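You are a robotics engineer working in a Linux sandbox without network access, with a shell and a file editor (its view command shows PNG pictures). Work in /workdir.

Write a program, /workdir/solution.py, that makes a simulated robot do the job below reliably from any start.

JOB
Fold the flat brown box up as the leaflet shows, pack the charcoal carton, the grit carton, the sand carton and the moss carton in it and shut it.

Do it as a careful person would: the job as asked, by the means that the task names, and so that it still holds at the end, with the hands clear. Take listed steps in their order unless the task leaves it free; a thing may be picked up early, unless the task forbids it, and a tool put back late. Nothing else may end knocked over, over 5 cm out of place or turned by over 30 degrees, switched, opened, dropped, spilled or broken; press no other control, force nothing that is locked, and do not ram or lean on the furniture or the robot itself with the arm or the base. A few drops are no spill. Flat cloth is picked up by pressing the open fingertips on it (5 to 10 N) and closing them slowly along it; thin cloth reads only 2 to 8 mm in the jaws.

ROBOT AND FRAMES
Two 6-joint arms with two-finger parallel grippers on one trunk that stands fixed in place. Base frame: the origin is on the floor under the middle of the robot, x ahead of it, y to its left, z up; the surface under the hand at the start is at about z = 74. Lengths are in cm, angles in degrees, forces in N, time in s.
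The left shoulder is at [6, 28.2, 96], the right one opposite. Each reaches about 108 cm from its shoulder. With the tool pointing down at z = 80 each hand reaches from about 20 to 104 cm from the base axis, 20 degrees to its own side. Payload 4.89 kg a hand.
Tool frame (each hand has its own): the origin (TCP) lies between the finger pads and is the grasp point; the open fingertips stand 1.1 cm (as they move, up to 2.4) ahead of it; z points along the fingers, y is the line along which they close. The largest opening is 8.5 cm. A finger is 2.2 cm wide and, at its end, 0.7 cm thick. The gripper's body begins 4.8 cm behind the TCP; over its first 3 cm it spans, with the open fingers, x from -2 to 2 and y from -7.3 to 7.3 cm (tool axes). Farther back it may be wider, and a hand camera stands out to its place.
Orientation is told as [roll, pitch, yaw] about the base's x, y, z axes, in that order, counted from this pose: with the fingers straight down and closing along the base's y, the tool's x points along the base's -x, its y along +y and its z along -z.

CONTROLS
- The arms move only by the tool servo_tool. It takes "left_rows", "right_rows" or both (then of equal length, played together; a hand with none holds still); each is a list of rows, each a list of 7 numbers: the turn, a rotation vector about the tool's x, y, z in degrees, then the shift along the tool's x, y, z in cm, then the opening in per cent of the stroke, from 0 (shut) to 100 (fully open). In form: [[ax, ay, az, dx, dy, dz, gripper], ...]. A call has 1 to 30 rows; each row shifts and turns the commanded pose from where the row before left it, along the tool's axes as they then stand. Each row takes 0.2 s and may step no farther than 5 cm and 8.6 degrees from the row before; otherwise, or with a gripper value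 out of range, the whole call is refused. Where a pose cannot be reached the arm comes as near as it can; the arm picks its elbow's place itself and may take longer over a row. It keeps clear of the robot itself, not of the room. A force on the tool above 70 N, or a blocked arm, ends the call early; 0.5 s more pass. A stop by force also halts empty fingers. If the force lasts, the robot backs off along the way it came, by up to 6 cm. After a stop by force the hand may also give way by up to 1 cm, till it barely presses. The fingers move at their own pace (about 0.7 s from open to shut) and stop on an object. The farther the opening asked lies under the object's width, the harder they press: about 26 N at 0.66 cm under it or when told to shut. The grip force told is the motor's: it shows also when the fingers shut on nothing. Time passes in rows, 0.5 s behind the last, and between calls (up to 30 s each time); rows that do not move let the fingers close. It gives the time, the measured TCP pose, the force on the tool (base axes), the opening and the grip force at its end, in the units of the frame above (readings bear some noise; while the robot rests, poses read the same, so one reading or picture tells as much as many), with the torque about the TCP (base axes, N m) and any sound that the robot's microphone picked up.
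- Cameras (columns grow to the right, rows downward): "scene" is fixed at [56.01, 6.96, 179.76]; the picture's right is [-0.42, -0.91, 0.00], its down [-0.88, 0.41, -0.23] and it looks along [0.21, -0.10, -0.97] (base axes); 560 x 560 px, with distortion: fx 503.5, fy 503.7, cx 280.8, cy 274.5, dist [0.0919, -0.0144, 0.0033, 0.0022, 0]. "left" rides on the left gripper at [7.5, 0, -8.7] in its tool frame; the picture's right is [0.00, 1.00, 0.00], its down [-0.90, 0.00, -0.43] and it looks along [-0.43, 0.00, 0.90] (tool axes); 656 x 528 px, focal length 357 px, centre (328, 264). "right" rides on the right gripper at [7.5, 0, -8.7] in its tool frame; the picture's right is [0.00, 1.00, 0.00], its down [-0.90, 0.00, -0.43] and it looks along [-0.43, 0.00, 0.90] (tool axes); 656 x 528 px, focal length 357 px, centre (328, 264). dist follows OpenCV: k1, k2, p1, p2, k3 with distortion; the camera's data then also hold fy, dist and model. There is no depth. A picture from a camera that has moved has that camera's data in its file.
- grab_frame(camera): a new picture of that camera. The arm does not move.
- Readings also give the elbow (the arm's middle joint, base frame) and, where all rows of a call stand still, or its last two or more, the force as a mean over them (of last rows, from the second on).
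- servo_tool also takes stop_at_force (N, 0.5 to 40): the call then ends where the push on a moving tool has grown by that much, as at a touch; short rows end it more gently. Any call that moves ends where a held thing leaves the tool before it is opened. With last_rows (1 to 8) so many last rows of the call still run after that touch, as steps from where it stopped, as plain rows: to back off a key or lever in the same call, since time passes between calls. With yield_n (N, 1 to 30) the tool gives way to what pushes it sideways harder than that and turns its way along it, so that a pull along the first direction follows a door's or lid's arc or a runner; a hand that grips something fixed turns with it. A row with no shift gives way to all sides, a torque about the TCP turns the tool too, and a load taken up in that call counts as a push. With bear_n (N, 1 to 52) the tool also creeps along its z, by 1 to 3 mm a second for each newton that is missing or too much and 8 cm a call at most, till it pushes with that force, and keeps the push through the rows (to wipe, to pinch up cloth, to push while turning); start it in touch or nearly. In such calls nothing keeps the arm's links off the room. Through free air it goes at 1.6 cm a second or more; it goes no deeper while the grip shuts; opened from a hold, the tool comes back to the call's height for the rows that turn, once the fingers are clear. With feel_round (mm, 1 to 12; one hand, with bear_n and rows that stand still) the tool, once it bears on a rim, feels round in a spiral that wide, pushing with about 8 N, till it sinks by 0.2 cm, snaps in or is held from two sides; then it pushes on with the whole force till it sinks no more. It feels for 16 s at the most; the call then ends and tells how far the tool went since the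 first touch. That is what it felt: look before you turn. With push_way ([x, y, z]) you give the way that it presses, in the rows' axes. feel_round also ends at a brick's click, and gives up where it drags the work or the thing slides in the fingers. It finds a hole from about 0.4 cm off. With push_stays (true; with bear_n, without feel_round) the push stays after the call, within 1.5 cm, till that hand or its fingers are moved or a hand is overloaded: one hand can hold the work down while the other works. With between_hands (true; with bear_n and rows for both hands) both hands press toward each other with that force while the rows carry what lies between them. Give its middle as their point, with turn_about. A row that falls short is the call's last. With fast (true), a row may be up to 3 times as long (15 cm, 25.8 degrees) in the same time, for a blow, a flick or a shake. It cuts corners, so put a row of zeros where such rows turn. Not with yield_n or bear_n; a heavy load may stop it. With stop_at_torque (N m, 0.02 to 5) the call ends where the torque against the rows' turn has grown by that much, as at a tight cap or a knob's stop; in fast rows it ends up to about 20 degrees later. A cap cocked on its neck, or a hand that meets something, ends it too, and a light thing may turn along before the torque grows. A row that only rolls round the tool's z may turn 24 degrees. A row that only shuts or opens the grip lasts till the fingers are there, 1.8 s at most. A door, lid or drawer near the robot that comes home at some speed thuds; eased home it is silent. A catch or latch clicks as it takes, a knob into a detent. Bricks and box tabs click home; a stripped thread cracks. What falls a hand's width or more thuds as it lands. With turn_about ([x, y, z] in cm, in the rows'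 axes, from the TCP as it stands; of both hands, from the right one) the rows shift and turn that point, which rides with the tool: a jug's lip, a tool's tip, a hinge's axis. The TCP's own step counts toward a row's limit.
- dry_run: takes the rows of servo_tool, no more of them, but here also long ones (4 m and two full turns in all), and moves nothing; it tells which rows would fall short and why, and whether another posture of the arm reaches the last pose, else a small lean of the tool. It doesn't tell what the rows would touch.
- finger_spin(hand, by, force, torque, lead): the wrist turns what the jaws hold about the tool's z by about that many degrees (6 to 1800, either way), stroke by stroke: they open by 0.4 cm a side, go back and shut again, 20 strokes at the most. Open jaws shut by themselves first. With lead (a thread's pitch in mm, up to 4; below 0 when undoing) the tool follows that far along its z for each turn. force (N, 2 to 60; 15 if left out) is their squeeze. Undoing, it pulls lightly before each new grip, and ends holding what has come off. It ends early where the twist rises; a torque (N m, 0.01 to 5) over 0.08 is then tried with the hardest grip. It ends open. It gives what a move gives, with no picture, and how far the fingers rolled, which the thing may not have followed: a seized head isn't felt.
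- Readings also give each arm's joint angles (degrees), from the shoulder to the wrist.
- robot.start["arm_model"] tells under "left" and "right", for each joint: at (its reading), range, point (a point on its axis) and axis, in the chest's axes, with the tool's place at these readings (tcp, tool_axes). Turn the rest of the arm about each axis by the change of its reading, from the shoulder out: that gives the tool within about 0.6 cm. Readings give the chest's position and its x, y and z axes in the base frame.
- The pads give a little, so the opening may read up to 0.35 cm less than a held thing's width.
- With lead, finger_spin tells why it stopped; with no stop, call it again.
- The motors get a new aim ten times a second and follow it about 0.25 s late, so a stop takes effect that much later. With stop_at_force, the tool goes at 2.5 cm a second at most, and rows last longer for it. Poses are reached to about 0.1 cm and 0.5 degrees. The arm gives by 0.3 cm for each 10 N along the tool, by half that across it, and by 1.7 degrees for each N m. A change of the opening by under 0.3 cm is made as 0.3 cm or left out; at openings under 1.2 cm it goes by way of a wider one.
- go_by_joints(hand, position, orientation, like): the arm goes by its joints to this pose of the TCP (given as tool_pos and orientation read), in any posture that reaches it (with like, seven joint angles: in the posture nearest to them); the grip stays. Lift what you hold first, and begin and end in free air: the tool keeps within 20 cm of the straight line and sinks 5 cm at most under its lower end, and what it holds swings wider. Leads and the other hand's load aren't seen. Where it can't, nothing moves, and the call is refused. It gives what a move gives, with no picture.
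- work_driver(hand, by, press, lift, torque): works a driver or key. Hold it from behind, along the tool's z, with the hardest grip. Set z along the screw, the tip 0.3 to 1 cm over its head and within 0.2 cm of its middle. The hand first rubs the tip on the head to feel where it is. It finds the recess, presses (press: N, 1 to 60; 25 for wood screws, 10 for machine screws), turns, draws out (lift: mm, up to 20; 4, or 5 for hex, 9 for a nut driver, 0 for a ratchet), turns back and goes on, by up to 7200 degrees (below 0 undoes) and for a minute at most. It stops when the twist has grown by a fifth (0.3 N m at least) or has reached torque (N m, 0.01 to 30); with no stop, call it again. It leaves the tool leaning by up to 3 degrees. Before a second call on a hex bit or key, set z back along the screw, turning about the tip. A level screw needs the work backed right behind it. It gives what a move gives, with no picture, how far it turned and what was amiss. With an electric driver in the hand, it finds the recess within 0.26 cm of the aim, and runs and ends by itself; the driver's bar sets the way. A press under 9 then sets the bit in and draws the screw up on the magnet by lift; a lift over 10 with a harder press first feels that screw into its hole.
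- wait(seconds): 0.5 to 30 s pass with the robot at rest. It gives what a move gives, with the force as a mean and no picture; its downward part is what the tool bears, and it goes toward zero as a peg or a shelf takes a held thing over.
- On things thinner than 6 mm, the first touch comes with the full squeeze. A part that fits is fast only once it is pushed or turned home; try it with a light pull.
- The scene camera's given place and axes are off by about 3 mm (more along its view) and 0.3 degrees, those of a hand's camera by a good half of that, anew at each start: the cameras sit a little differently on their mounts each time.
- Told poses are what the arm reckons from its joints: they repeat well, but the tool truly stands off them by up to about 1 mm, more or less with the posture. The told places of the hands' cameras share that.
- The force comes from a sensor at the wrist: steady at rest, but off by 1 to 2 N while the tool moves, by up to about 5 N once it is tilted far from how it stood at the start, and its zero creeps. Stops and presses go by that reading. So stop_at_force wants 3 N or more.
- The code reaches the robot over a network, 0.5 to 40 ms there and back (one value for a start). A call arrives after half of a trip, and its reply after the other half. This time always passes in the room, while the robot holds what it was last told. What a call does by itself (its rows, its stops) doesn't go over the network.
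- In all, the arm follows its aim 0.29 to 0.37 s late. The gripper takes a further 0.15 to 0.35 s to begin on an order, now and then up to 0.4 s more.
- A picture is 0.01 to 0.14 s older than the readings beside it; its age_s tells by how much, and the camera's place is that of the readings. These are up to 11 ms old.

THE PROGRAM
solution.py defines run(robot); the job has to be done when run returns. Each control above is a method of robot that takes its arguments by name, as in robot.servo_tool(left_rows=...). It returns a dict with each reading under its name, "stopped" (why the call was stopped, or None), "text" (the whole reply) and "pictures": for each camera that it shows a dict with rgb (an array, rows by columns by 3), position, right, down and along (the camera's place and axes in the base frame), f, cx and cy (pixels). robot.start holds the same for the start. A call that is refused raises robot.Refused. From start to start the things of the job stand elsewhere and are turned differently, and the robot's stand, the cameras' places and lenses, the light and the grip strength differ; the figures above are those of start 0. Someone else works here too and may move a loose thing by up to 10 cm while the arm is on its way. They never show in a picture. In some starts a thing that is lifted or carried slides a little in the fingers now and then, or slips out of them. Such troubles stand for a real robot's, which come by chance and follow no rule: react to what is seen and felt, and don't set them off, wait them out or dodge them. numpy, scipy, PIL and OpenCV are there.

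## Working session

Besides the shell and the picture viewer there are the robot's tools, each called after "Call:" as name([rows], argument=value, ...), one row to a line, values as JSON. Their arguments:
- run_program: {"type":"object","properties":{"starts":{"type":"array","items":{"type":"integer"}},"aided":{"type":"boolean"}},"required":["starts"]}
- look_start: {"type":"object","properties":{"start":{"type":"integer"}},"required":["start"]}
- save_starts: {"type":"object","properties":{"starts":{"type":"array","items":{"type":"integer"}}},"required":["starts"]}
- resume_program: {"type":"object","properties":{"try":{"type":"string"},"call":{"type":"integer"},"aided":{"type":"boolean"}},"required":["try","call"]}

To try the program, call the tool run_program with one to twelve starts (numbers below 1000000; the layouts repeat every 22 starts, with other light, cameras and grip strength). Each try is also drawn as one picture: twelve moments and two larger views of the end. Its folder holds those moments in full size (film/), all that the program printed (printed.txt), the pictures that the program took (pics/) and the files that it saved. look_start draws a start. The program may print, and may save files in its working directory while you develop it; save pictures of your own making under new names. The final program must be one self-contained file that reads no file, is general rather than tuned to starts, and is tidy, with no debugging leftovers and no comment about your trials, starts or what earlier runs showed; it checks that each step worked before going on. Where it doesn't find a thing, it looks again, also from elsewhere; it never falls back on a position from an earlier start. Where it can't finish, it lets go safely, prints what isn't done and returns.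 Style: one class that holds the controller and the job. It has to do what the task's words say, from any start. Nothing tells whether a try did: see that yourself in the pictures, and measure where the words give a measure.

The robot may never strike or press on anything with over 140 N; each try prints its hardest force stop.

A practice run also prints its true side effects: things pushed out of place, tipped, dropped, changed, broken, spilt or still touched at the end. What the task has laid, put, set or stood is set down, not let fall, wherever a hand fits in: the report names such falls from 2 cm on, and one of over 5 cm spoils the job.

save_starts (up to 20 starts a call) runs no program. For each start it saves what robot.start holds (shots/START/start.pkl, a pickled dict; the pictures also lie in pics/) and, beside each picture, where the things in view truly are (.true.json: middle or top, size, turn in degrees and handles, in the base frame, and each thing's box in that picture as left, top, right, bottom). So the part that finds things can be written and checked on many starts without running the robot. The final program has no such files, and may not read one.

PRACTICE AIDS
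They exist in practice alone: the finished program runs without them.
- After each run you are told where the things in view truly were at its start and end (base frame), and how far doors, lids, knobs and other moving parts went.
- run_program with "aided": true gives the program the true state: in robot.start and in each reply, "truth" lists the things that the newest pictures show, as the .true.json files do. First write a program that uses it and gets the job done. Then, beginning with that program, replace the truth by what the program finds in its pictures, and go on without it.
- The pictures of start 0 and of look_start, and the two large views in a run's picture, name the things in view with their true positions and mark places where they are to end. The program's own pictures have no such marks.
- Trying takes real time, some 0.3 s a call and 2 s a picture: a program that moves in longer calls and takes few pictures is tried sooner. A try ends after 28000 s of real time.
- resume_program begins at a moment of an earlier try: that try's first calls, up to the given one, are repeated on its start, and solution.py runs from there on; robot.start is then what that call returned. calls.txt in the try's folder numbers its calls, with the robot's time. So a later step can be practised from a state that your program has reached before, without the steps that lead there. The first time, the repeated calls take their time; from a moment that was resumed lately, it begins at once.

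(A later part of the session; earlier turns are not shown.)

```bash
cd /workdir && sed -n 1,420p solution.py
```

```text
"""Fold the flat brown box as its leaflet shows, pack the four cartons in it and shut it.

Places on the box are given in the box frame: the origin lies on the table under the middle of
the box's floor, u points away from the robot, v from the lid to the front wall and z up.
Lengths are in cm, angles in degrees and forces in N.
"""
from itertools import product

import cv2
import numpy as np
from scipy.optimize import linear_sum_assignment
from scipy.spatial.transform import Rotation

TABLE = 74.0
UP = np.array([0.0, 0.0, 1.0])
FRONT, BACK = (0, 1), (0, -1)
HANDS = ("left", "right")
CAMERAS = ("left", "right", "scene")
TOOL_DOWN = np.diag([-1.0, 1.0, -1.0])
STROKE = 8.5
STAY = [(None, None, None)]
SHOULDER = {"left": (6.0, 42.0, 96.0), "right": (6.0, -42.0, 96.0)}
# Balls round a hand's camera, finger links, body and wrist: (middle in the tool frame, radius).
HAND_PARTS = [((8, 0, -9.7), 2.5), ((0, 5.5, -7), 2), ((0, -5.5, -7), 2), ((0, 0, -14), 4.3), ((0, 0, -25), 4.5)]

# The top view that pictures are resampled to: rows run along x, columns along y.
CELL = 0.25
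GRID = np.stack(np.meshgrid(np.arange(50, 112, CELL), np.arange(-78, 52, CELL), indexing="ij"), -1)

CARTON = np.array([6.2, 4.4, 2.1])
# Each carton's colour as (blueness, greenness), and its place in the box, in packing order.
CARTON_COLOUR = {"charcoal": (0.0, 0.0), "grit": (1.1, 0.05), "sand": (-1.8, 0.75), "moss": (0.0, 0.75)}
CARTON_SLOT = {"charcoal": (3.3, -3.8), "grit": (-3.3, -3.8), "sand": (3.3, 3.3), "moss": (-3.3, 3.3)}

# Each panel: the panel it hangs on, the way it points when flat, and its corners as
# (distance that way, place along the crease). The first corner lies on the crease.
CARD, FLUTE = 0.3, 0.76
SIDE = [(8.65, -8.35), (13.95, -8.35), (13.95, 8.35), (8.65, 8.35)]
EAR = np.array([(8.35, 8.95), (14.2, 8.95), (14.2, 12.75), (12.25, 13.8), (8.35, 13.8)])
WALL = [(8.65, -8.7), (13.95, -8.7), (13.95, 8.7), (8.65, 8.7)]
WING = [(8.25, -14.6), (11.2, -16.4), (12.7, -19.7), (12.7, -27.9), (8.25, -29.5)]
PANELS = {
    "floor": (None, FRONT, [(-8.65, -8.65), (8.65, -8.65), (8.65, 8.65), (-8.65, 8.65)]),
    "near side": ("floor", (-1, 0), SIDE),
    "far side": ("floor", (1, 0), SIDE),
    "near back ear": ("near side", BACK, EAR * (1, -1)),
    "far back ear": ("far side", BACK, EAR),
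    "near front ear": ("near side", FRONT, EAR * (1, -1)),
    "far front ear": ("far side", FRONT, EAR),
    "front wall": ("floor", FRONT, WALL),
    "wall top": ("front wall", FRONT, [(13.95, -8.4), (14.65, -8.3), (14.65, 8.3), (13.95, 8.4)]),
    "inner wall": ("wall top", FRONT, [(14.65, -8.3), (19.7, -8.1), (19.7, 8.1), (14.65, 8.3)]),
    "back wall": ("floor", BACK, WALL),
    "lid": ("back wall", BACK, [(13.95, -8.25), (30.25, -8.25), (30.25, 8.25), (13.95, 8.25)]),
    "near wing": ("lid", (-1, 0), WING),
    "far wing": ("lid", (1, 0), WING),
    "flap": ("lid", BACK, [(30.25, -7.7), (34.75, -6.5), (34.75, 6.5), (30.25, 7.7)]),
}
PINCH = -4.5
COVER = ("back wall", "lid", "near wing", "far wing", "flap")
TRAY = tuple(name for name in PANELS if name not in COVER)


def vec(x, y, z=0.0):
    return np.array([x, y, z], float)


def sin(angle):
    return np.sin(np.radians(angle))


def cos(angle):
    return np.cos(np.radians(angle))


def wrap(angle, period=360):
    return (angle + period / 2) % period - period / 2


def turn(axis, angle):
    """The matrix that turns about a unit axis by an angle."""
    return Rotation.from_rotvec(np.asarray(axis, float) * angle, degrees=True).as_matrix()


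def tool(yaw, lean=0, toward=FRONT):
    """Axes of a tool that points down, is turned by yaw and leans its body toward a direction."""
    return turn((-toward[1], toward[0], 0), lean) @ turn(UP, yaw) @ TOOL_DOWN


def heading(axes):
    """The yaw of a tool."""
    return np.degrees(np.arctan2(-axes[0, 1], axes[1, 1]))


def placed(points, place):
    """Points of a thing that stands on the table at place = (x, y, yaw), in the base frame."""
    return np.asarray(points, float) @ turn(UP, place[2]).T + (place[0], place[1], TABLE)


def apart(a, b):
    """The distance between two places on the table."""
    return np.hypot(a[0] - b[0], a[1] - b[1])


def block(u, v, z=(0.0,)):
    """All points with these coordinates, such as the corners of a block."""
    return np.array([(a, b, c) for a in u for b in v for c in z], float)


CARTON_SOLID = block((-0.5, 0.5), (-0.5, 0.5), (0, 1)) * CARTON
# The ways to hold the card down: the hand, its spot and its axes, and from where the other hand looks on.
HOLDS = {
    "floor from the front": ("left", (0, 2), tool(-90, 38), (0, -22, 24), tool(90)),
    "floor from the back": ("right", (0, -3.5), tool(90, 35, BACK), (1, 18, 20), tool(0)),
    "back wall": ("right", (0, -13), tool(90, 30, BACK), (0, 10, 20), tool(0)),
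    "lid": ("left", (0, -21.5), tool(0, 42), (0, -33, 20), tool(90)),
}
# Where the fingers work round the front of the flat blank, in the box frame.
FINGER_ROOM = [block((-18, 18), (-10, 16.5)), block((-9.5, 9.5), (0, 21)), block((-3, 3), (0, 24))]


class BoxPacker:
    """The arms' controller, the eyes and the job."""

    def __init__(self, robot):
        self.robot = robot
        self.reading = robot.start
        self.aim = {hand: self.pose(hand) for hand in HANDS}
        self.opening = {hand: float(np.clip(self.width(hand), 0, STROKE)) for hand in HANDS}
        self.pressing = None
        self.mount_error = {camera: np.zeros(6) for camera in CAMERAS}
        self.box = np.array([80.0, -10.0, 0.0])  # Till the box is found, this only aims the cameras.
        self.creases = {}
        self.clicks = 0
        self.cartons = {}
        self.mat_near = self.mat_left = self.bench = None

    # ------------------------------------------------------------------ moving

    def pose(self, hand):
        """A tool's measured position, and its axes as columns."""
        axes = Rotation.from_euler("xyz", self.reading[hand + "_orientation"], degrees=True).as_matrix()
        return np.array(self.reading[hand + "_tool_pos"], float), axes @ TOOL_DOWN

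    def width(self, hand):
        return self.reading[hand + "_width"]

    def force(self, hand):
        """The force on a tool, in the box's axes."""
        return turn(UP, -self.box[2]) @ self.reading[hand + "_force"]

    @staticmethod
    def tip_length(opening):
        """How far the fingertips stand ahead of the TCP."""
        return np.interp(opening, [1.7, 3.4, 4.7, 6.0, 7.2, 8.5], [2.38, 2.3, 2.13, 1.88, 1.52, 1.06])

    def tip(self, hand):
        """The middle of a hand's fingertips, in the box frame."""
        position, axes = self.pose(hand)
        return self.to_box(position + axes[:, 2] * self.tip_length(self.width(hand)))

    def to_box(self, point):
        return (point - vec(*self.box[:2], TABLE)) @ turn(UP, self.box[2])

    def at(self, point, axes, opening=0.0, facing=None, thick=0.66):
        """The waypoint that puts the fingertips at a point of the box frame.

        With facing, they just touch the plane through the point that faces that way.
        """
        point = vec(*point)
        if facing is not None:
            point = point + vec(*facing) * (abs(axes.T @ vec(*facing)) @ (1.1, thick, 0))
        return placed(point - axes[:, 2] * self.tip_length(opening), self.box), turn(UP, self.box[2]) @ axes, opening

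    def over(self, hand, goal, height=10):
        """Waypoints that go up till the fingertips are at that height, across, and down to the goal.

        A wide turn goes by way of the wrist's middle.
        """
        poses = self.aim[hand], goal[:2]
        here, there = (self.within_reach(hand, vec(*p[:2], max(p[2], TABLE + 2.4 + height)), axes) for p, axes in poses)
        yaws = [heading(axes) for _, axes in poses]
        axes = tool(np.mean(yaws))
        halfway = [(self.within_reach(hand, (here + there) / 2, axes), axes, goal[2])] * int(np.ptp(yaws) > 150)
        return [(here, None, None), *halfway, (there, *goal[1:]), goal]

    def within_reach(self, hand, position, axes):
        """A position in free air, drawn toward the shoulder as far as the arm needs it to be."""
        inward = vec(*SHOULDER[hand][:2], position[2]) - position
        return position + inward / np.linalg.norm(inward) * 1.2 * max(0, 1.5 - self.spare_reach(hand, position, axes))

    def rows(self, hand, waypoints, step):
        """Rows through (position, axes, opening) waypoints; None keeps a part as it was."""
        (position, axes), opening, rows = self.aim[hand], self.opening[hand], []
        for goal in waypoints:
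            now = position, axes, opening
            target, target_axes, opening = (old if new is None else new for old, new in zip(now, goal))
            spin = Rotation.from_matrix(axes.T @ target_axes).as_rotvec(degrees=True)
            count = max(1, int(np.ceil(max(np.linalg.norm(target - position) / step, np.linalg.norm(spin) / 8.4))))
            shift = (target - position) / count
            for _ in range(count):
                row = [*map(float, spin / count), *map(float, axes.T @ shift), float(100 * opening / STROKE)]
                position, axes = position + shift, axes @ turn(spin, 1 / count)
                rows.append((row, position, axes, opening))
        return rows

    def move(self, step=4.5, left=None, right=None, **options):
        """Take one hand or both through waypoints. Tells whether they went all the way."""
        plan = {hand: self.rows(hand, way, step) for hand, way in zip(HANDS, (left, right)) if way}
        length = max(map(len, plan.values()))
        for rows in plan.values():
            rows += [([0.0] * 6 + rows[-1][0][6:], *rows[-1][1:])] * (length - len(rows))
        for first in range(0, length, 30):
            part = {hand: rows[first:first + 30] for hand, rows in plan.items()}
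            self.reading = self.robot.servo_tool(
                **{hand + "_rows": [row[0] for row in rows] for hand, rows in part.items()}, **options)
            self.clicks += sum(line.count("click") for line in self.reading["text"].splitlines() if "heard" in line)
            arrived = not self.reading["stopped"]
            for hand, rows in part.items():
                _, position, axes, self.opening[hand] = rows[-1]
                give = 0.8 + 0.06 * np.linalg.norm(self.force(hand))
                short = np.linalg.norm(self.pose(hand)[0] - position) > give
                self.aim[hand] = self.pose(hand) if short or self.reading["stopped"] else (position, axes)
                arrived = arrived and not short
            if not arrived:
                return False
        return True

    def go(self, hand, waypoints, step=4.5, **options):
        """Take a hand through waypoints on which nothing should stop it."""
        if not self.move(step, **{hand: waypoints}, **options):
            raise RuntimeError(f"the {hand} hand was held up ({self.reading['stopped'] or 'out of reach'})")

    def go_both(self, left, right, step=4.5):
        if not self.move(step, left, right):
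            raise RuntimeError(f"the hands were held up ({self.reading['stopped'] or 'out of reach'})")

    def press(self, hold):
        """Pin the card to the table with the shut fingertips, and keep it so."""
        hand, spot, axes = HOLDS[hold][:3]
        self.go(hand, self.over(hand, self.at((*spot, 2), axes, facing=UP), 17))
        self.go(hand, [self.at((*spot, 0.6), axes, facing=UP)])
        self.move(**{hand: STAY * 5}, bear_n=35, push_stays=True, push_way=list(map(float, self.aim[hand][1].T @ -UP)))
        self.aim[hand], self.pressing = self.pose(hand), hold
        if self.force(hand)[2] < 20:
            raise RuntimeError(f"the {hand} hand got no hold on the card")

    def release(self):
        """End a press. The arm has given under it, so it first has to unbend."""
        if self.pressing:
            hand, self.pressing = HOLDS[self.pressing][0], None
            position, axes = self.aim[hand]
            self.aim[hand] = (position - 1.8 * UP, axes)
            self.move(1.2, **{hand: [(position + 6 * UP, None, None)] + STAY})
            self.aim[hand] = self.pose(hand)

    @staticmethod
    def forearm_end(hand, position, axes):
        """Where an arm's forearm ends for a pose of its tool."""
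        wrist = position - 24.25 * axes[:, 2]
        x, y = wrist[:2] - SHOULDER[hand][:2]
        offset = 13.7 * np.sign(SHOULDER[hand][1])
        pan = np.degrees(np.arctan2(y, x) + np.arcsin(offset / np.hypot(x, y)))
        aside = vec(-sin(pan), cos(pan))
        link = np.cross(axes[:, 2], aside)
        return wrist - 10 * link / np.linalg.norm(link) + offset * aside

    def spare_reach(self, hand, position, axes):
        """How much farther an arm could stretch than it has to for a pose of its tool."""
        return 81.7 - np.linalg.norm(self.forearm_end(hand, position, axes) - SHOULDER[hand])

    # ------------------------------------------------------------------ seeing

    def look(self, *cameras):
        """New pictures, analysed and corrected for how their cameras sit."""
        pictures = [self.analyse(self.robot.grab_frame(camera=c)["pictures"][c], c) for c in cameras]
        return [self.remount(p, self.mount_error[p["camera"]]) for p in pictures]

    @staticmethod
    def remount(picture, error):
        """The picture with its camera shifted along, and turned about, the camera's own axes."""
        axes = np.array([picture["right"], picture["down"], picture["along"]], float)
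        right, down, along = axes @ turn(error[3:] @ axes, 1).T
        return dict(picture, position=picture["position"] + error[:3] @ axes, right=right, down=down, along=along)

    def analyse(self, picture, camera):
        """Add layers to a picture: which pixels are clear of the fingers, card or mat, and their colours."""
        rgb = cv2.GaussianBlur(np.asarray(picture["rgb"], np.float32), (0, 0), 0.7) + 4
        red, green, blue = np.moveaxis(np.log(rgb), -1, 0)
        blueness, greenness, bright = blue - red, green - (red + blue) / 2, rgb.max(-1)
        clear = np.pad(np.ones_like(bright[3:-3, 3:-3]), 3)
        if camera in HANDS:
            rows, columns = np.indices(bright.shape)
            below = (rows - picture["cy"]) / picture["f"] - 0.18 + 0.043 * self.tip_length(self.width(camera))
            aside = abs(columns - picture["cx"]) / picture["f"] - self.width(camera) / 28 + 0.02
            clear[(below > 0.45) | ((below > 0) & (aside > 0) & (aside < 0.16 + 1.6 * below))] = 0
        mat = (blueness > 0.07) & (blueness < 0.7) & (abs(greenness - 0.06) < 0.15) & (bright > 40) & (clear > 0)
        if mat.any():
            # The mat tells the camera's colour cast, and how much a bright exposure has washed the colours out.
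            gain = np.interp(np.median(bright[mat]), (110, 200), (1, 1.8))
            blueness = 0.3 + gain * (blueness - np.median(blueness[mat]))
            greenness = 0.06 + gain * (greenness - np.median(greenness[mat]))
        warmth = np.clip(-(blueness + 0.08) / 0.4, -1, 1) * (greenness < 0.3) * (bright > 24)
        return dict(picture, camera=camera, smooth=rgb, clear=clear, warmth=(warmth * clear).astype(np.float32),
                    mat=(mat & (abs(blueness - 0.35) < 0.2)).astype(np.float32),
                    colour=np.dstack([blueness, greenness]))

    @staticmethod
    def project(picture, points):
        """Pixels and depths of points of the base frame."""
        axes = np.array([picture["right"], picture["down"], picture["along"]], float)
        x, y, depth = np.moveaxis((points - np.asarray(picture["position"], float)) @ axes.T, -1, 0)
        x, y = x / np.maximum(depth, 0.5), y / np.maximum(depth, 0.5)
        if picture.get("dist") is not None:
            k1, k2, p1, p2, k3 = picture["dist"]
            r = np.minimum(x * x + y * y, 1.5)
            k = 1 + k1 * r + k2 * r ** 2 + k3 * r ** 3
            x, y = x * k + 2 * p1 * x * y + p2 * (r + 2 * x * x), y * k + 2 * p2 * x * y + p1 * (r + 2 * y * y)
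        pixels = np.stack([picture["cx"] + picture["f"] * x, picture["cy"] + picture.get("fy", picture["f"]) * y], -1)
        return pixels.astype(np.float32), depth

    @staticmethod
    def sample(layer, pixels):
        pixels = pixels.astype(np.float32)
        return cv2.remap(layer, pixels[..., 0], pixels[..., 1], cv2.INTER_LINEAR)

    def top_view(self, picture, layer):
        points = np.dstack([GRID, np.full(GRID.shape[:2], TABLE)])
        return self.sample(picture[layer], self.project(picture, points)[0])

    @staticmethod
    def footprint(solids):
        """The cells of the top view that convex solids cover."""
        cover = np.zeros(GRID.shape[:2], np.uint8)
        for solid in solids:
            corners = np.round((solid[:, :2] - GRID[0, 0]) / CELL).astype(np.int32)
            cv2.fillConvexPoly(cover, cv2.convexHull(corners[:, ::-1].copy()), 1)
        return cover

    def outline(self, picture, solids):
        """Points along the outline that convex solids show in a picture, and its outward normals."""
        cover = np.zeros(picture["clear"].shape, np.uint8)
        points, normals = [np.zeros((0, 3))], [np.zeros((0, 2))]
        for solid in solids:
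            pixels, depth = self.project(picture, solid)
            if depth.min() < 2:
                return points[0], normals[0]
            hull = cv2.convexHull(pixels, returnPoints=False)[:, 0]
            cv2.fillConvexPoly(cover, np.round(pixels[hull]).astype(np.int32), 1)
            for a, b in zip(hull, np.roll(hull, -1)):
                count = int(np.linalg.norm(solid[b] - solid[a]) / 0.45)
                along = pixels[b] - pixels[a]
                if count > 2 and np.linalg.norm(along) > 5:
                    points.append(np.linspace(solid[a], solid[b], count + 1)[1:-1])
                    normals.append(np.tile((along[1], -along[0]) / np.linalg.norm(along), (count - 1, 1)))
        points, normals = np.vstack(points), np.vstack(normals)
        if not len(points):
            return points, normals
        beside = (self.project(picture, points)[0] + 2.5 * normals)[None]
        keep = (self.sample(cover, beside)[0] == 0) & (self.sample(picture["clear"], beside)[0] > 0.9)
        return points[keep], normals[keep]

    def edges(self, picture, solids, reach):
        """Where card gives way to mat within reach of the solids' outline.

        Gives the points that have such an edge, their normals and the edges' offsets in pixels.
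        """
        points, normals = self.outline(picture, solids)
        if not len(points):
            return points, normals, np.zeros(0)
        pixels, depth = self.project(picture, points)
        span = int(np.clip(reach * picture["f"] / np.median(depth), 2, 30))
        steps = np.arange(-span - 4, span + 4.1, 0.5)
        profile = self.sample(picture["warmth"], pixels[:, None] + steps[:, None] * normals[:, None])
        windows = np.lib.stride_tricks.sliding_window_view(profile, 17, axis=1)
        inside, outside = windows[..., :6].mean(-1), windows[..., -6:].mean(-1)
        fall = windows[..., 4:8].mean(-1) - windows[..., 9:13].mean(-1)
        score = fall * (inside > 0.35) * (outside < -0.55) * (1 - 0.3 * abs(steps[8:-8]) / span)
        offset, found = steps[8:-8][score.argmax(1)], score.max(1) > 0.4
        across = offset[:, None] + np.arange(-3, 3.1, 0.5)
        colours = self.sample(picture["smooth"], pixels[:, None] + across[..., None] * normals[:, None])
        colours -= 0.8 * colours.mean(-1, keepdims=True)
        slope = np.maximum(np.einsum("nkc,nc->nk", np.diff(colours, axis=1), colours[:, -1] - colours[:, 0]), 1e-3) ** 2
        offset = offset + slope @ np.arange(-2.75, 2.8, 0.5) / slope.sum(1)
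        return points[found], normals[found], offset[found]

    def misfit(self, picture, solids, place, reach):
        """How far the box's outline lies off a picture's edges, point by point.

        Also gives how that changes with the box's place and with the camera's, and each point's weight.
        """
        points, normals, offset = self.edges(picture, [placed(s, place) for s in solids], reach)
        pixels, depth = self.project(picture, points)
        scale = picture["f"] / depth
        axes = [picture["right"], picture["down"], picture["along"]]
        ways = [vec(1, 0), vec(0, 1), np.radians(np.cross(UP, points - vec(*place[:2])))]
        ways += [-axis for axis in axes] + [np.radians(np.cross(points - picture["position"], axis)) for axis in axes]
        shifts = [self.project(picture, points + 0.1 * way)[0] - pixels for way in ways]
        slope = [(shift * normals).sum(1) / 0.1 / scale for shift in shifts]
        return offset / scale, np.stack(slope, 1), np.minimum(scale / 9, 1) ** 3

    @staticmethod
    def solve(miss, slope, weight, reach, stiffness):
        """The change that best removes the misses, with little heed to those that stand out."""
        change = np.zeros(len(stiffness))
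        for tolerance in np.geomspace(reach, 0.15, 6):
            trust = weight / (1 + ((miss - slope @ change) / tolerance) ** 2) ** 2
            change = np.linalg.solve((slope.T * trust) @ slope + np.diag(stiffness), slope.T @ (trust * miss))
        return change

    def fit_box(self, pictures, solids, place):
        """Move the box's place till its outline lies on the pictures' edges. Also gives how many points agree."""
        for reach in (2, 1, 0.5):
            miss, slope, weight = map(np.concatenate, zip(*[self.misfit(p, solids, place, reach) for p in pictures]))
            change = self.solve(miss, slope[:, :3], weight, reach, (0.02, 0.02, 1e-4))
            place = place + change
        return place, int((abs(miss - slope[:, :3] @ change) < 0.3).sum())

    def calibrate(self, pictures):
        """Work out how the cameras really sit on their mounts, from several views of the box at rest."""
```

```bash
cd /workdir && sed -n 420,800p solution.py
```

```text
        """Work out how the cameras really sit on their mounts, from several views of the box at rest."""
        solids, parts = list(self.panels(self.creases).values()), []
        for picture in pictures:
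            miss, slope, weight = self.misfit(picture, solids, self.box, 1.2)
            mounts = [slope[:, 3:] * (camera == picture["camera"]) for camera in CAMERAS]
            parts.append((miss, np.hstack([slope[:, :3], *mounts]), weight))
        change = self.solve(*map(np.concatenate, zip(*parts)), 1.5, [1e-4] * 3 + [0.7] * 12 + [0.2] * 6)
        self.box = self.box + change[:3]
        for camera, error in zip(CAMERAS, change[3:].reshape(3, 6)):
            self.mount_error[camera] = self.mount_error[camera] + error

    @staticmethod
    def panels(angles):
        """The corners of each panel in the box frame, with the creases bent by these angles."""
        frames, solids = {None: (np.eye(3), np.zeros(3))}, {}
        for name, (parent, way, corners) in PANELS.items():
            out = vec(*way)
            crease = out * corners[0][0] + UP * CARD / 2
            bend = turn(np.cross(out, UP), angles.get(name, 0))
            axes, origin = frames[parent]
            axes, origin = frames[name] = axes @ bend, origin + axes @ (crease - bend @ crease)
            flat = [out * d + abs(np.cross(out, UP)) * s + UP * z for z in (0, CARD) for d, s in corners]
            solids[name] = np.array(flat) @ axes.T + origin
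        return solids

    def search_box(self, pictures, solids, guess, yaws):
        """The place at which the box's shape covers the most card and has the most mat around it."""
        on_mat = GRID[..., 0] > self.mat_near + 0.5
        views = [self.top_view(p, "warmth") for p in pictures]
        views = [(view * (abs(view) > 0.6) * on_mat)[::2, ::2].astype(np.float32) for view in views]
        anchor = np.round((guess[:2] - GRID[0, 0]) / CELL / 2).astype(int)
        best = (-np.inf, guess)
        for yaw in yaws:
            score = 0
            for picture, view in zip(pictures, views):
                eye = np.asarray(picture["position"], float)
                rays = [placed(s, (*guess[:2], yaw)) - eye for s in solids]
                shape = self.footprint([eye + r * (TABLE - eye[2]) / np.minimum(r[:, 2:], -3) for r in rays])[::2, ::2]
                kernel = 3.0 * shape - 2.0 * cv2.dilate(shape, np.ones((9, 9), np.uint8))
                score = score + cv2.filter2D(view, -1, kernel, anchor=(int(anchor[1]), int(anchor[0])),
                                             borderType=cv2.BORDER_CONSTANT)
            if score.max() > best[0]:
                best = (score.max(), np.array([*GRID[::2, ::2][np.unravel_index(score.argmax(), score.shape)], yaw]))
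        return best[1]

    def measure_mat(self, pictures):
        """Find the mat's near and left edges. Tells whether enough of it is in view."""
        mat = np.max([self.top_view(p, "mat") for p in pictures], 0) > 0.5
        mat = cv2.morphologyEx(mat.astype(np.uint8), cv2.MORPH_OPEN, np.ones((5, 5), np.uint8))
        _, labels, stats, _ = cv2.connectedComponentsWithStats(mat)
        mat = mat * (stats[labels, cv2.CC_STAT_AREA] * CELL ** 2 > 300)
        rows, columns = np.flatnonzero(mat.sum(1) * CELL > 15), np.flatnonzero(mat.sum(0) * CELL > 15)
        if not len(rows) or not len(columns):
            return False
        self.mat_near, self.mat_left = GRID[rows[0], 0, 0], GRID[0, columns[-1], 1]
        return True

    def stands(self, picture, name):
        """Whether a folded panel stands square: the flutes of its cut top edge show where they should.

        The flap's edge runs along the flutes, so it is told by the mat that shows where it lay.
        """
        if name == "flap":
            bed = placed(block(np.arange(-4, 6), (-34.3, -33.8, -33.3)), self.box)
            return self.sample(picture["warmth"], self.project(picture, bed)[0][None]).mean() < -0.3
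        solid = self.panels({**self.creases, "back wall": 0})[name]
        start, end = solid[solid[:, 2] > solid[:, 2].max() - 0.01].reshape(2, 2, 3).mean(0)
        way, along = (end - start) / apart(start, end), np.arange(0, min(apart(start, end), 8), 0.08)
        beside = start + block(*[np.arange(-1.4, 1.5, 0.1)] * 2)[..., None] * np.cross(UP, way)
        lines = np.linspace(beside[:, 0], beside[:, 1] + along[-1] * way, len(along), axis=1)
        shade = np.log(20 + self.sample(picture["smooth"][..., 0], self.project(picture, placed(lines, self.box))[0]))
        window = np.hanning(len(along)) / np.hanning(len(along)).sum()
        shade = shade - (shade @ window)[:, None]
        ripple = abs((shade * window) @ np.exp(2j * np.pi * along / FLUTE))
        return (ripple / np.sqrt(shade ** 2 @ window + 0.003)).max() > 0.4

    def lid_tilt(self, pictures):
        """How far the lid stands open: the tilt at which its print looks the same in two pictures."""
        tilts, likeness = np.arange(-4, 40, 0.5), []
        u, along = np.meshgrid(np.arange(-6.5, 6.6, 0.15), np.arange(6, 15, 0.15))
        for tilt in tilts:
            points = placed(np.dstack([u, along * cos(tilt) - 8.65, along * sin(tilt) + 5.6]), self.box)
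            views = [self.sample(p["smooth"][..., 0], self.project(p, points)[0]) for p in pictures]
            a, b = (view - cv2.GaussianBlur(view, (0, 0), 5) for view in views)
            likeness.append((a * b).sum() / (np.linalg.norm(a) * np.linalg.norm(b) + 1))
        return tilts[np.argmax(likeness)] if max(likeness) > 0.4 else 90

    def blot(self, picture, solids):
        """The picture with the places where the solids show marked as not clear."""
        clear = picture["clear"].copy()
        for solid in solids:
            pixels, depth = self.project(picture, solid)
            if depth.min() > 2:
                cv2.fillConvexPoly(clear, np.round(cv2.convexHull(pixels)).astype(np.int32), 0)
        return dict(picture, clear=clear)

    def rims(self, picture, spots, cell):
        """For a level grid of spots, how clear an edge runs along each side of a carton's outline round them."""
        pixels = self.project(picture, spots)[0]
        patch = np.log(20 + self.sample(picture["smooth"], pixels))
        along, across = (np.einsum("ijc,ijc->ij", slope, slope) for slope in np.gradient(patch, cell, axis=(0, 1)))
        grain = (along - across) / (along + across + 0.15) * (self.sample(picture["clear"], pixels) > 0.99)
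        sides = []
        for axis, sign in ((0, 1), (1, -1)):
            strip = [int(length / cell) | 1 for length in (CARTON[1 - axis] - 0.6, 0.35)]
            edge = cv2.blur(sign * grain, tuple(strip[::sign]))
            sides.append([np.roll(edge, way * round((CARTON[axis] / 2 - 0.1) / cell), axis) for way in (-1, 1)])
        return np.array(sides)

    def carton_scores(self, picture, place, reach, cell):
        """Spots round a place, and how well the picture's edges fit a carton at each that is turned as the place is."""
        steps = np.arange(-reach - 4, reach + 4, cell)
        grid = np.concatenate(np.meshgrid(steps, steps, CARD * self.in_box(place), indexing="ij"), -1)
        spots, eye = placed(grid, place), (picture["position"] - vec(*place[:2])) @ turn(UP, place[2])
        top, foot = (self.rims(picture, spots + z * UP, cell) for z in (CARTON[2], 0))
        sides = [*top[0], *top[1]] + [np.where(eye[axis] > grid[..., axis], *foot[axis]) for axis in (0, 1)]
        inner = (slice(round(4 / cell), -round(4 / cell)),) * 2
        return spots[inner][..., :2], (0.7 * np.mean(sides, 0) + 0.3 * np.min(sides, 0))[inner]

    def fit_carton(self, picture, place):
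        """The exact place of a carton near a place, its colour and how clearly it shows; None if none is there."""
        fits = []
        for yaw in place[2] + np.arange(-12, 13, 1.5):
            spots, score = self.carton_scores(picture, (*place[:2], yaw), 1.5, 0.1)
            fits.append((score.max(), (*spots.reshape(-1, 2)[score.argmax()], yaw)))
        clarity, place = max(fits)
        body = placed(block(np.linspace(-2.7, 2.7, 12), np.linspace(-1.8, 1.8, 9), (0.3, 1.2, 2.1)), place)
        pixels = self.project(picture, body)[0][None]
        white = self.sample(picture["smooth"], pixels).min(-1)
        colour = np.median(self.sample(picture["colour"], pixels)[white <= np.percentile(white, 30)], 0)
        like_card = colour[0] < -0.25 and colour[1] < 0.2
        return (np.array(place), colour, clarity) if clarity > (0.65 if like_card else 0.5) else None

    def spot_cartons(self, picture):
        """The carton-shaped things on the mat in one picture, as fit_carton gives them."""
        low, high, peaks = np.array([self.mat_near - 2, self.box[1] - 26]), np.array([106, self.mat_left + 5]), []
        middle, half = (low + high) / 2, (high - low) / 2
        for yaw in range(-90, 90, 9):
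            spots, score = self.carton_scores(picture, (*middle, yaw), np.linalg.norm(half), 0.22)
            on_mat = (abs(spots - middle) < half).all(-1)
            keep = (score == cv2.dilate(score, np.ones((15, 15)))) & (score > 0.3) & on_mat
            peaks += [(value, (*spot, yaw)) for value, spot in zip(score[keep], spots[keep])]
        peaks.sort(reverse=True)
        places = [place for i, (_, place) in enumerate(peaks) if all(apart(place, other) > 3 for _, other in peaks[:i])]
        return list(filter(None, (self.fit_carton(picture, place) for place in places[:8])))

    def survey(self, round_=0):
        """Pictures of the whole mat with both hands high above it, from other places in later rounds."""
        x, left = [(74, 20), (66, 32), (78, 10), (60, 22)][round_ % 4]
        spots = [self.within_reach(hand, vec(x, self.box[1] + y, 114), tool(0)) for hand, y in zip(HANDS, (left, -26))]
        self.go_both(*[self.over(hand, (spot, tool(0), STROKE), 14) + STAY for hand, spot in zip(HANDS, spots)])
        return self.look(*CAMERAS)

    def see_box(self, pictures, spread=10):
        """Update the box's place by its flat panels, or by the finished tray. Tells whether it was found."""
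        solids = self.panels(self.creases)
        if self.pressing == "lid":
            solids = self.panels({**self.creases, "back wall": 0})
            solids = {name: solids[name] for name in COVER}
        marks = [solid for name, solid in solids.items() if solid[:, 2].max() < 1 or self.clicks and name in TRAY]
        walls = [placed(solid, self.box) for solid in solids.values() if solid[:, 2].max() > 1 and not self.clicks]
        rough = self.search_box(pictures, solids.values(), self.box, self.box[2] + np.arange(-spread, spread + 1, 5))
        starts = [self.box] if self.creases and apart(rough, self.box) > 12 else [self.box, rough]
        pictures = [self.blot(picture, walls) for picture in pictures]
        place, agree = max((self.fit_box(pictures, marks, start) for start in starts), key=lambda fit: fit[1])
        if agree >= 45:
            self.box = place
        return agree >= 45

    def see_cartons(self, pictures):
        """Update the cartons' places from the hands' pictures, naming them by colour. Tells whether all were found."""
        sightings = [carton for p in pictures if p["camera"] in HANDS for carton in self.spot_cartons(p)]
        found = []
        for place, colour, _ in sorted(sightings, key=lambda carton: -carton[2]):
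            if len(found) < len(CARTON_COLOUR) and all(apart(place, other) > 3.5 for other, _ in found):
                found.append((place, colour))
        if len(found) < len(CARTON_COLOUR):
            return False
        cost = [[(colour - hue) ** 2 @ (1, 4) for _, colour in found] for hue in CARTON_COLOUR.values()]
        self.cartons = {name: found[i][0] for name, i in zip(CARTON_COLOUR, linear_sum_assignment(cost)[1])}
        return True

    def find_things(self, first_round=0):
        """Find the box and every carton, looking from more and more places. Gives the pictures that it took."""
        taken = []
        for round_ in range(first_round, first_round + 5):
            pictures = self.survey(round_)
            taken += pictures
            if self.mat_near is None and not self.measure_mat(pictures[:2]):
                continue
            under_lid = "lid" in self.creases
            if self.see_box(pictures, spread=15 if self.creases else 50) and (under_lid or self.see_cartons(taken)):
                return taken
        raise RuntimeError("the box and the cartons were not all found")

    def get_bearings(self):
        """Find everything, then view the blank with the wrists turned both ways to true the cameras."""
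        pictures = self.find_things()
        for yaw in (-40, 95):
            self.go_both(*[[(vec(71, self.box[1] + y, 101), tool(side * yaw), 0.0)] + STAY
                           for y, side in ((20, -1), (-20, 1))])
            pictures += self.look(*HANDS)
        self.calibrate(pictures)
        x = self.mat_near + 7
        left_hand_limit = -22 + 0.7 * max(0, x - 69)
        self.bench = np.array([x, max(self.box[1] - 3, left_hand_limit), 0])

    # ------------------------------------------------------------------ handling cartons

    def in_box(self, place):
        return bool(abs(self.to_box(vec(*place[:2]))[:2]).max() < 8.65)

    def slot(self, name):
        """The place that a carton is to have in the box."""
        return np.array([*placed(vec(*CARTON_SLOT[name]), self.box)[:2], self.box[2] + 90])

    def room(self, solids):
        """Each cell's distance from the nearest of the solids."""
        return cv2.distanceTransform(1 - self.footprint(solids), cv2.DIST_L2, 5) * CELL

    def grasp_position(self, place, axes, span):
        """Where the TCP is while the fingers hold a carton that lies at a place."""
        height = 0.7 + 1.1 * abs(axes[2, 0]) + CARD * self.in_box(place)
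        return vec(*place[:2], TABLE + height) - axes[:, 2] * self.tip_length(span)

    def can_work(self, grasp, place, twist=0):
        """Whether a hand reaches a carton so, with its wrist in range and off the things beside the mat."""
        hand, axes, span = grasp
        yaw, axes = heading(axes) + twist, turn(UP, twist) @ axes
        position = self.grasp_position(place, axes, span)
        parts = [(position + axes @ point, radius) for point, radius in HAND_PARTS]
        parts.append((self.forearm_end(hand, position, axes) + vec(0, 2), 4.5))
        return (abs(yaw) < 156
                and min(self.spare_reach(hand, position + rise * UP, axes) for rise in (0, 3)) > 1.1
                and all(z - r > TABLE + 2.8 for (_, _, z), r in parts)
                and all(np.hypot(max(self.mat_left + 10 - y, 0), max(z - TABLE - 16, 0)) > r + 1.3
                        for (_, y, z), r in parts)
                and (hand == "left" or place[1] < self.box[1] + 18))

    def grasps(self, name):
        """The ways to take a carton, each as its cost and (hand, axes, span between the fingers)."""
        place = self.cartons[name]
        walls = [placed(s, self.box) for s in self.panels(self.creases).values() if s[:, 2].min() < 3 < s[:, 2].max()]
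        room = self.room(walls + [placed(CARTON_SOLID, p) for p in self.other_cartons(name)])
        options = []
        for hand, quarter, lean in product(HANDS, range(4), range(-48, 49, 2)):
            yaw, span = wrap(place[2] + 90 * quarter), CARTON[1 - quarter % 2]
            axes = tool(yaw, lean, (cos(yaw), sin(yaw)))
            if self.can_work((hand, axes, span), place):
                fingers = placed(block((-1.3, 0, 1.3), (-span / 2 - 1.7, span / 2 + 1.7)), (*place[:2], yaw))
                gap = self.sample(room, (fingers[None, :, 1::-1] - GRID[0, 0, ::-1]) / CELL).min()
                cost = abs(lean) + abs(yaw) / 20 + 25 * (quarter % 2) + 12 * (hand == "right") + 200 * max(0, 0.5 - gap)
                options.append((cost, (hand, axes, span)))
        if not options:
            raise RuntimeError(f"the {name} carton is out of reach")
        return sorted(options, key=lambda option: option[0])

    def other_cartons(self, name):
        return [place for other, place in self.cartons.items() if other != name]

    def pick(self, name, hand, axes, span):
        """Check from close by that a carton is still there, and grip it. Tells whether it is held."""
        place, opening = self.cartons[name], span + 1.8
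        hover = self.within_reach(hand, self.grasp_position(place, axes, span) - 10 * axes[:, 2], axes)
        self.go(hand, self.over(hand, (hover, axes, opening), 18) + STAY)
        seen = self.fit_carton(self.look(hand)[0], place)
        if seen is None or apart(seen[0], place) > 1.5:
            return False
        self.cartons[name] = seen[0]
        axes = turn(UP, seen[0][2] - place[2]) @ axes
        position = self.grasp_position(seen[0], axes, span)
        self.go(hand, [(position + (5.5 if self.in_box(place) else 2.5) * UP, axes, None)])
        if not self.move(**{hand: [(position, None, None)]}, step=0.5, stop_at_force=7):
            return False
        self.move(**{hand: [(None, None, span - 1.0)] + STAY})
        return abs(self.width(hand) - span + 0.1) < 0.4

    def set_down(self, hand, height):
        """Lower a held carton till it touches something. Tells whether the tool came down to that height."""
        self.move(**{hand: [(vec(*self.aim[hand][0][:2], height - 0.15), None, None)]}, step=0.5, stop_at_force=4)
        return self.pose(hand)[0][2] < height + 1.3

    def carry(self, hand, span, place, goal):
        """Take a held carton to a goal, no higher than it has to be; if it cannot be set down there, bring it back."""
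        start, axes = self.aim[hand]
        twist = goal[2] - place[2]
        gate = end = self.grasp_position(goal, turn(UP, twist) @ axes, span)
        if self.in_box(goal) and not self.in_box(place):
            gate = end + (vec(0, 11) if hand == "left" else vec(8, 0))
        track = np.vstack([np.linspace(start, gate, int(max(apart(start, gate) / 3, abs(twist) / 8)) + 2),
                           np.linspace(gate, end, 5)[1:]])
        twists = np.minimum(np.arange(len(track)) / (len(track) - 5), 1) * twist
        rises = np.interp(abs(self.to_box(track)[:, :2]).max(1), (14.5, 16), (7, 3.2))
        way = [(self.within_reach(hand, p + rise * UP, turn(UP, by) @ axes), turn(UP, by) @ axes, None)
               for p, rise, by in zip(track, rises, twists)]
        down = self.move(**{hand: way}) and self.set_down(hand, end[2])
        if not down and self.width(hand) > span - 0.6:
            self.go(hand, self.over(hand, (start + 3 * UP, axes, None), 7.5))
            self.set_down(hand, start[2])

    def let_go(self, hand):
        """Open the fingers a little and lift them away."""
        self.move(**{hand: [(None, None, min(STROKE, max(self.opening[hand], self.width(hand) + 1.1)))] + STAY})
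        position, axes = self.aim[hand]
        self.go(hand, [(position + 3 * UP, None, None), (self.within_reach(hand, position + 7 * UP, axes), None, None)])

    def shift_carton(self, name, grasp, goal):
        """Try once to move a carton. The next look tells where it ended."""
        hand, axes, span = grasp
        lookout = self.aim["right"]
        if hand == "right":
            self.go("left", [(self.aim["left"][0] + vec(0, 14), None, None)])
        if self.pick(name, hand, axes, span):
            self.carry(hand, span, self.cartons[name], goal)
        self.let_go(hand)
        if hand == "right":
            self.go(hand, self.over(hand, (*lookout, None), 14))

    def free_spot(self, name, grasp, keep_clear):
        """The nearest place on the mat for a carton that is clear of everything and within easy reach."""
        place, shoulder = self.cartons[name], SHOULDER[grasp[0]]
        x, y = GRID[..., 0], GRID[..., 1]
        margin = np.minimum.reduce([self.room(keep_clear) - 5, x - self.mat_near - 3.5, self.mat_left - 1 - y,
                                    self.room([placed(CARTON_SOLID, p) for p in self.other_cartons(name)]) - 6])
        cost = np.hypot(x - place[0], y - place[1]) + 30 * np.maximum(-margin, 0)
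        cost[np.hypot(x - shoulder[0], y - shoulder[1]) > 88] = np.inf
        for cell, twist in product(np.argsort(cost, None)[:5000:20], (0, 30, -30)):
            spot = np.array([x.flat[cell], y.flat[cell], place[2] + twist])
            if margin.flat[cell] > -1.8 and self.can_work(grasp, spot, twist):
                return spot
        raise RuntimeError(f"there is no room to put the {name} carton aside")

    def clear_bench(self):
        """Put aside the cartons that lie where the blank and the fingers are going."""
        for _ in range(10):
            blank = self.panels({}).values()
            swept = [placed(s, p) for p in np.linspace(self.box, self.bench, 12) for s in blank]
            swept += [placed(s, self.bench) for s in FINGER_ROOM]
            cover = self.footprint(swept)
            in_way = [name for name, place in self.cartons.items()
                      if (cover & self.footprint([placed(CARTON_SOLID, place)])).sum() > 12]
            if not in_way:
                return
            name = max(in_way, key=lambda n: self.cartons[n][1])
            _, grasp = self.grasps(name)[0]
            self.shift_carton(name, grasp, self.free_spot(name, grasp, swept))
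            self.find_things()
        raise RuntimeError("the cartons could not be moved out of the blank's way")

    def plan_packing(self, name):
        """The grasp and the goal of a carton's next move: its place in the box, or a handier spot outside."""
        place, slot, options = self.cartons[name], self.slot(name), self.grasps(name)
        (least, easiest), twist = options[0], wrap(slot[2] - place[2], 180)
        for (cost, grasp), by in product(options, (twist, wrap(twist + 180))):
            _, axes, span = grasp
            if cost < least + 40 and span == CARTON[1] and axes[2, 2] < -cos(21) and self.can_work(grasp, slot, by):
                return grasp, np.array([*slot[:2], place[2] + by])
        return easiest, self.free_spot(name, easiest, [placed(block((-12, 12), (-35, 12)), self.box)])

    def unpacked(self):
        """The cartons that do not lie within their places in the box."""
        return [name for name, place in self.cartons.items()
                if (abs(self.to_box(placed(CARTON_SOLID, place))[:, :2] - CARTON_SLOT[name]) > (3.2, 3.8)).any()]

    def pack(self):
        """Lay the cartons in the box, two by two, and look after each move whether they lie right."""
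        moves = dict.fromkeys(CARTON_SLOT, 0)
        self.find_things()
        while self.unpacked():
            name = self.unpacked()[0]
            if moves[name] == 8:
                raise RuntimeError(f"the {name} carton could not be laid in the box")
            self.shift_carton(name, *self.plan_packing(name))
            self.find_things(max(0, moves[name] - 2))
            moves[name] += 1

    # ------------------------------------------------------------------ folding

    def pull_blank(self):
        """Slide the blank to where both hands reach all of it, its near side over the table's edge."""
        spots = np.array([(-1, 9, 0), (-1, -20, 0)])
```

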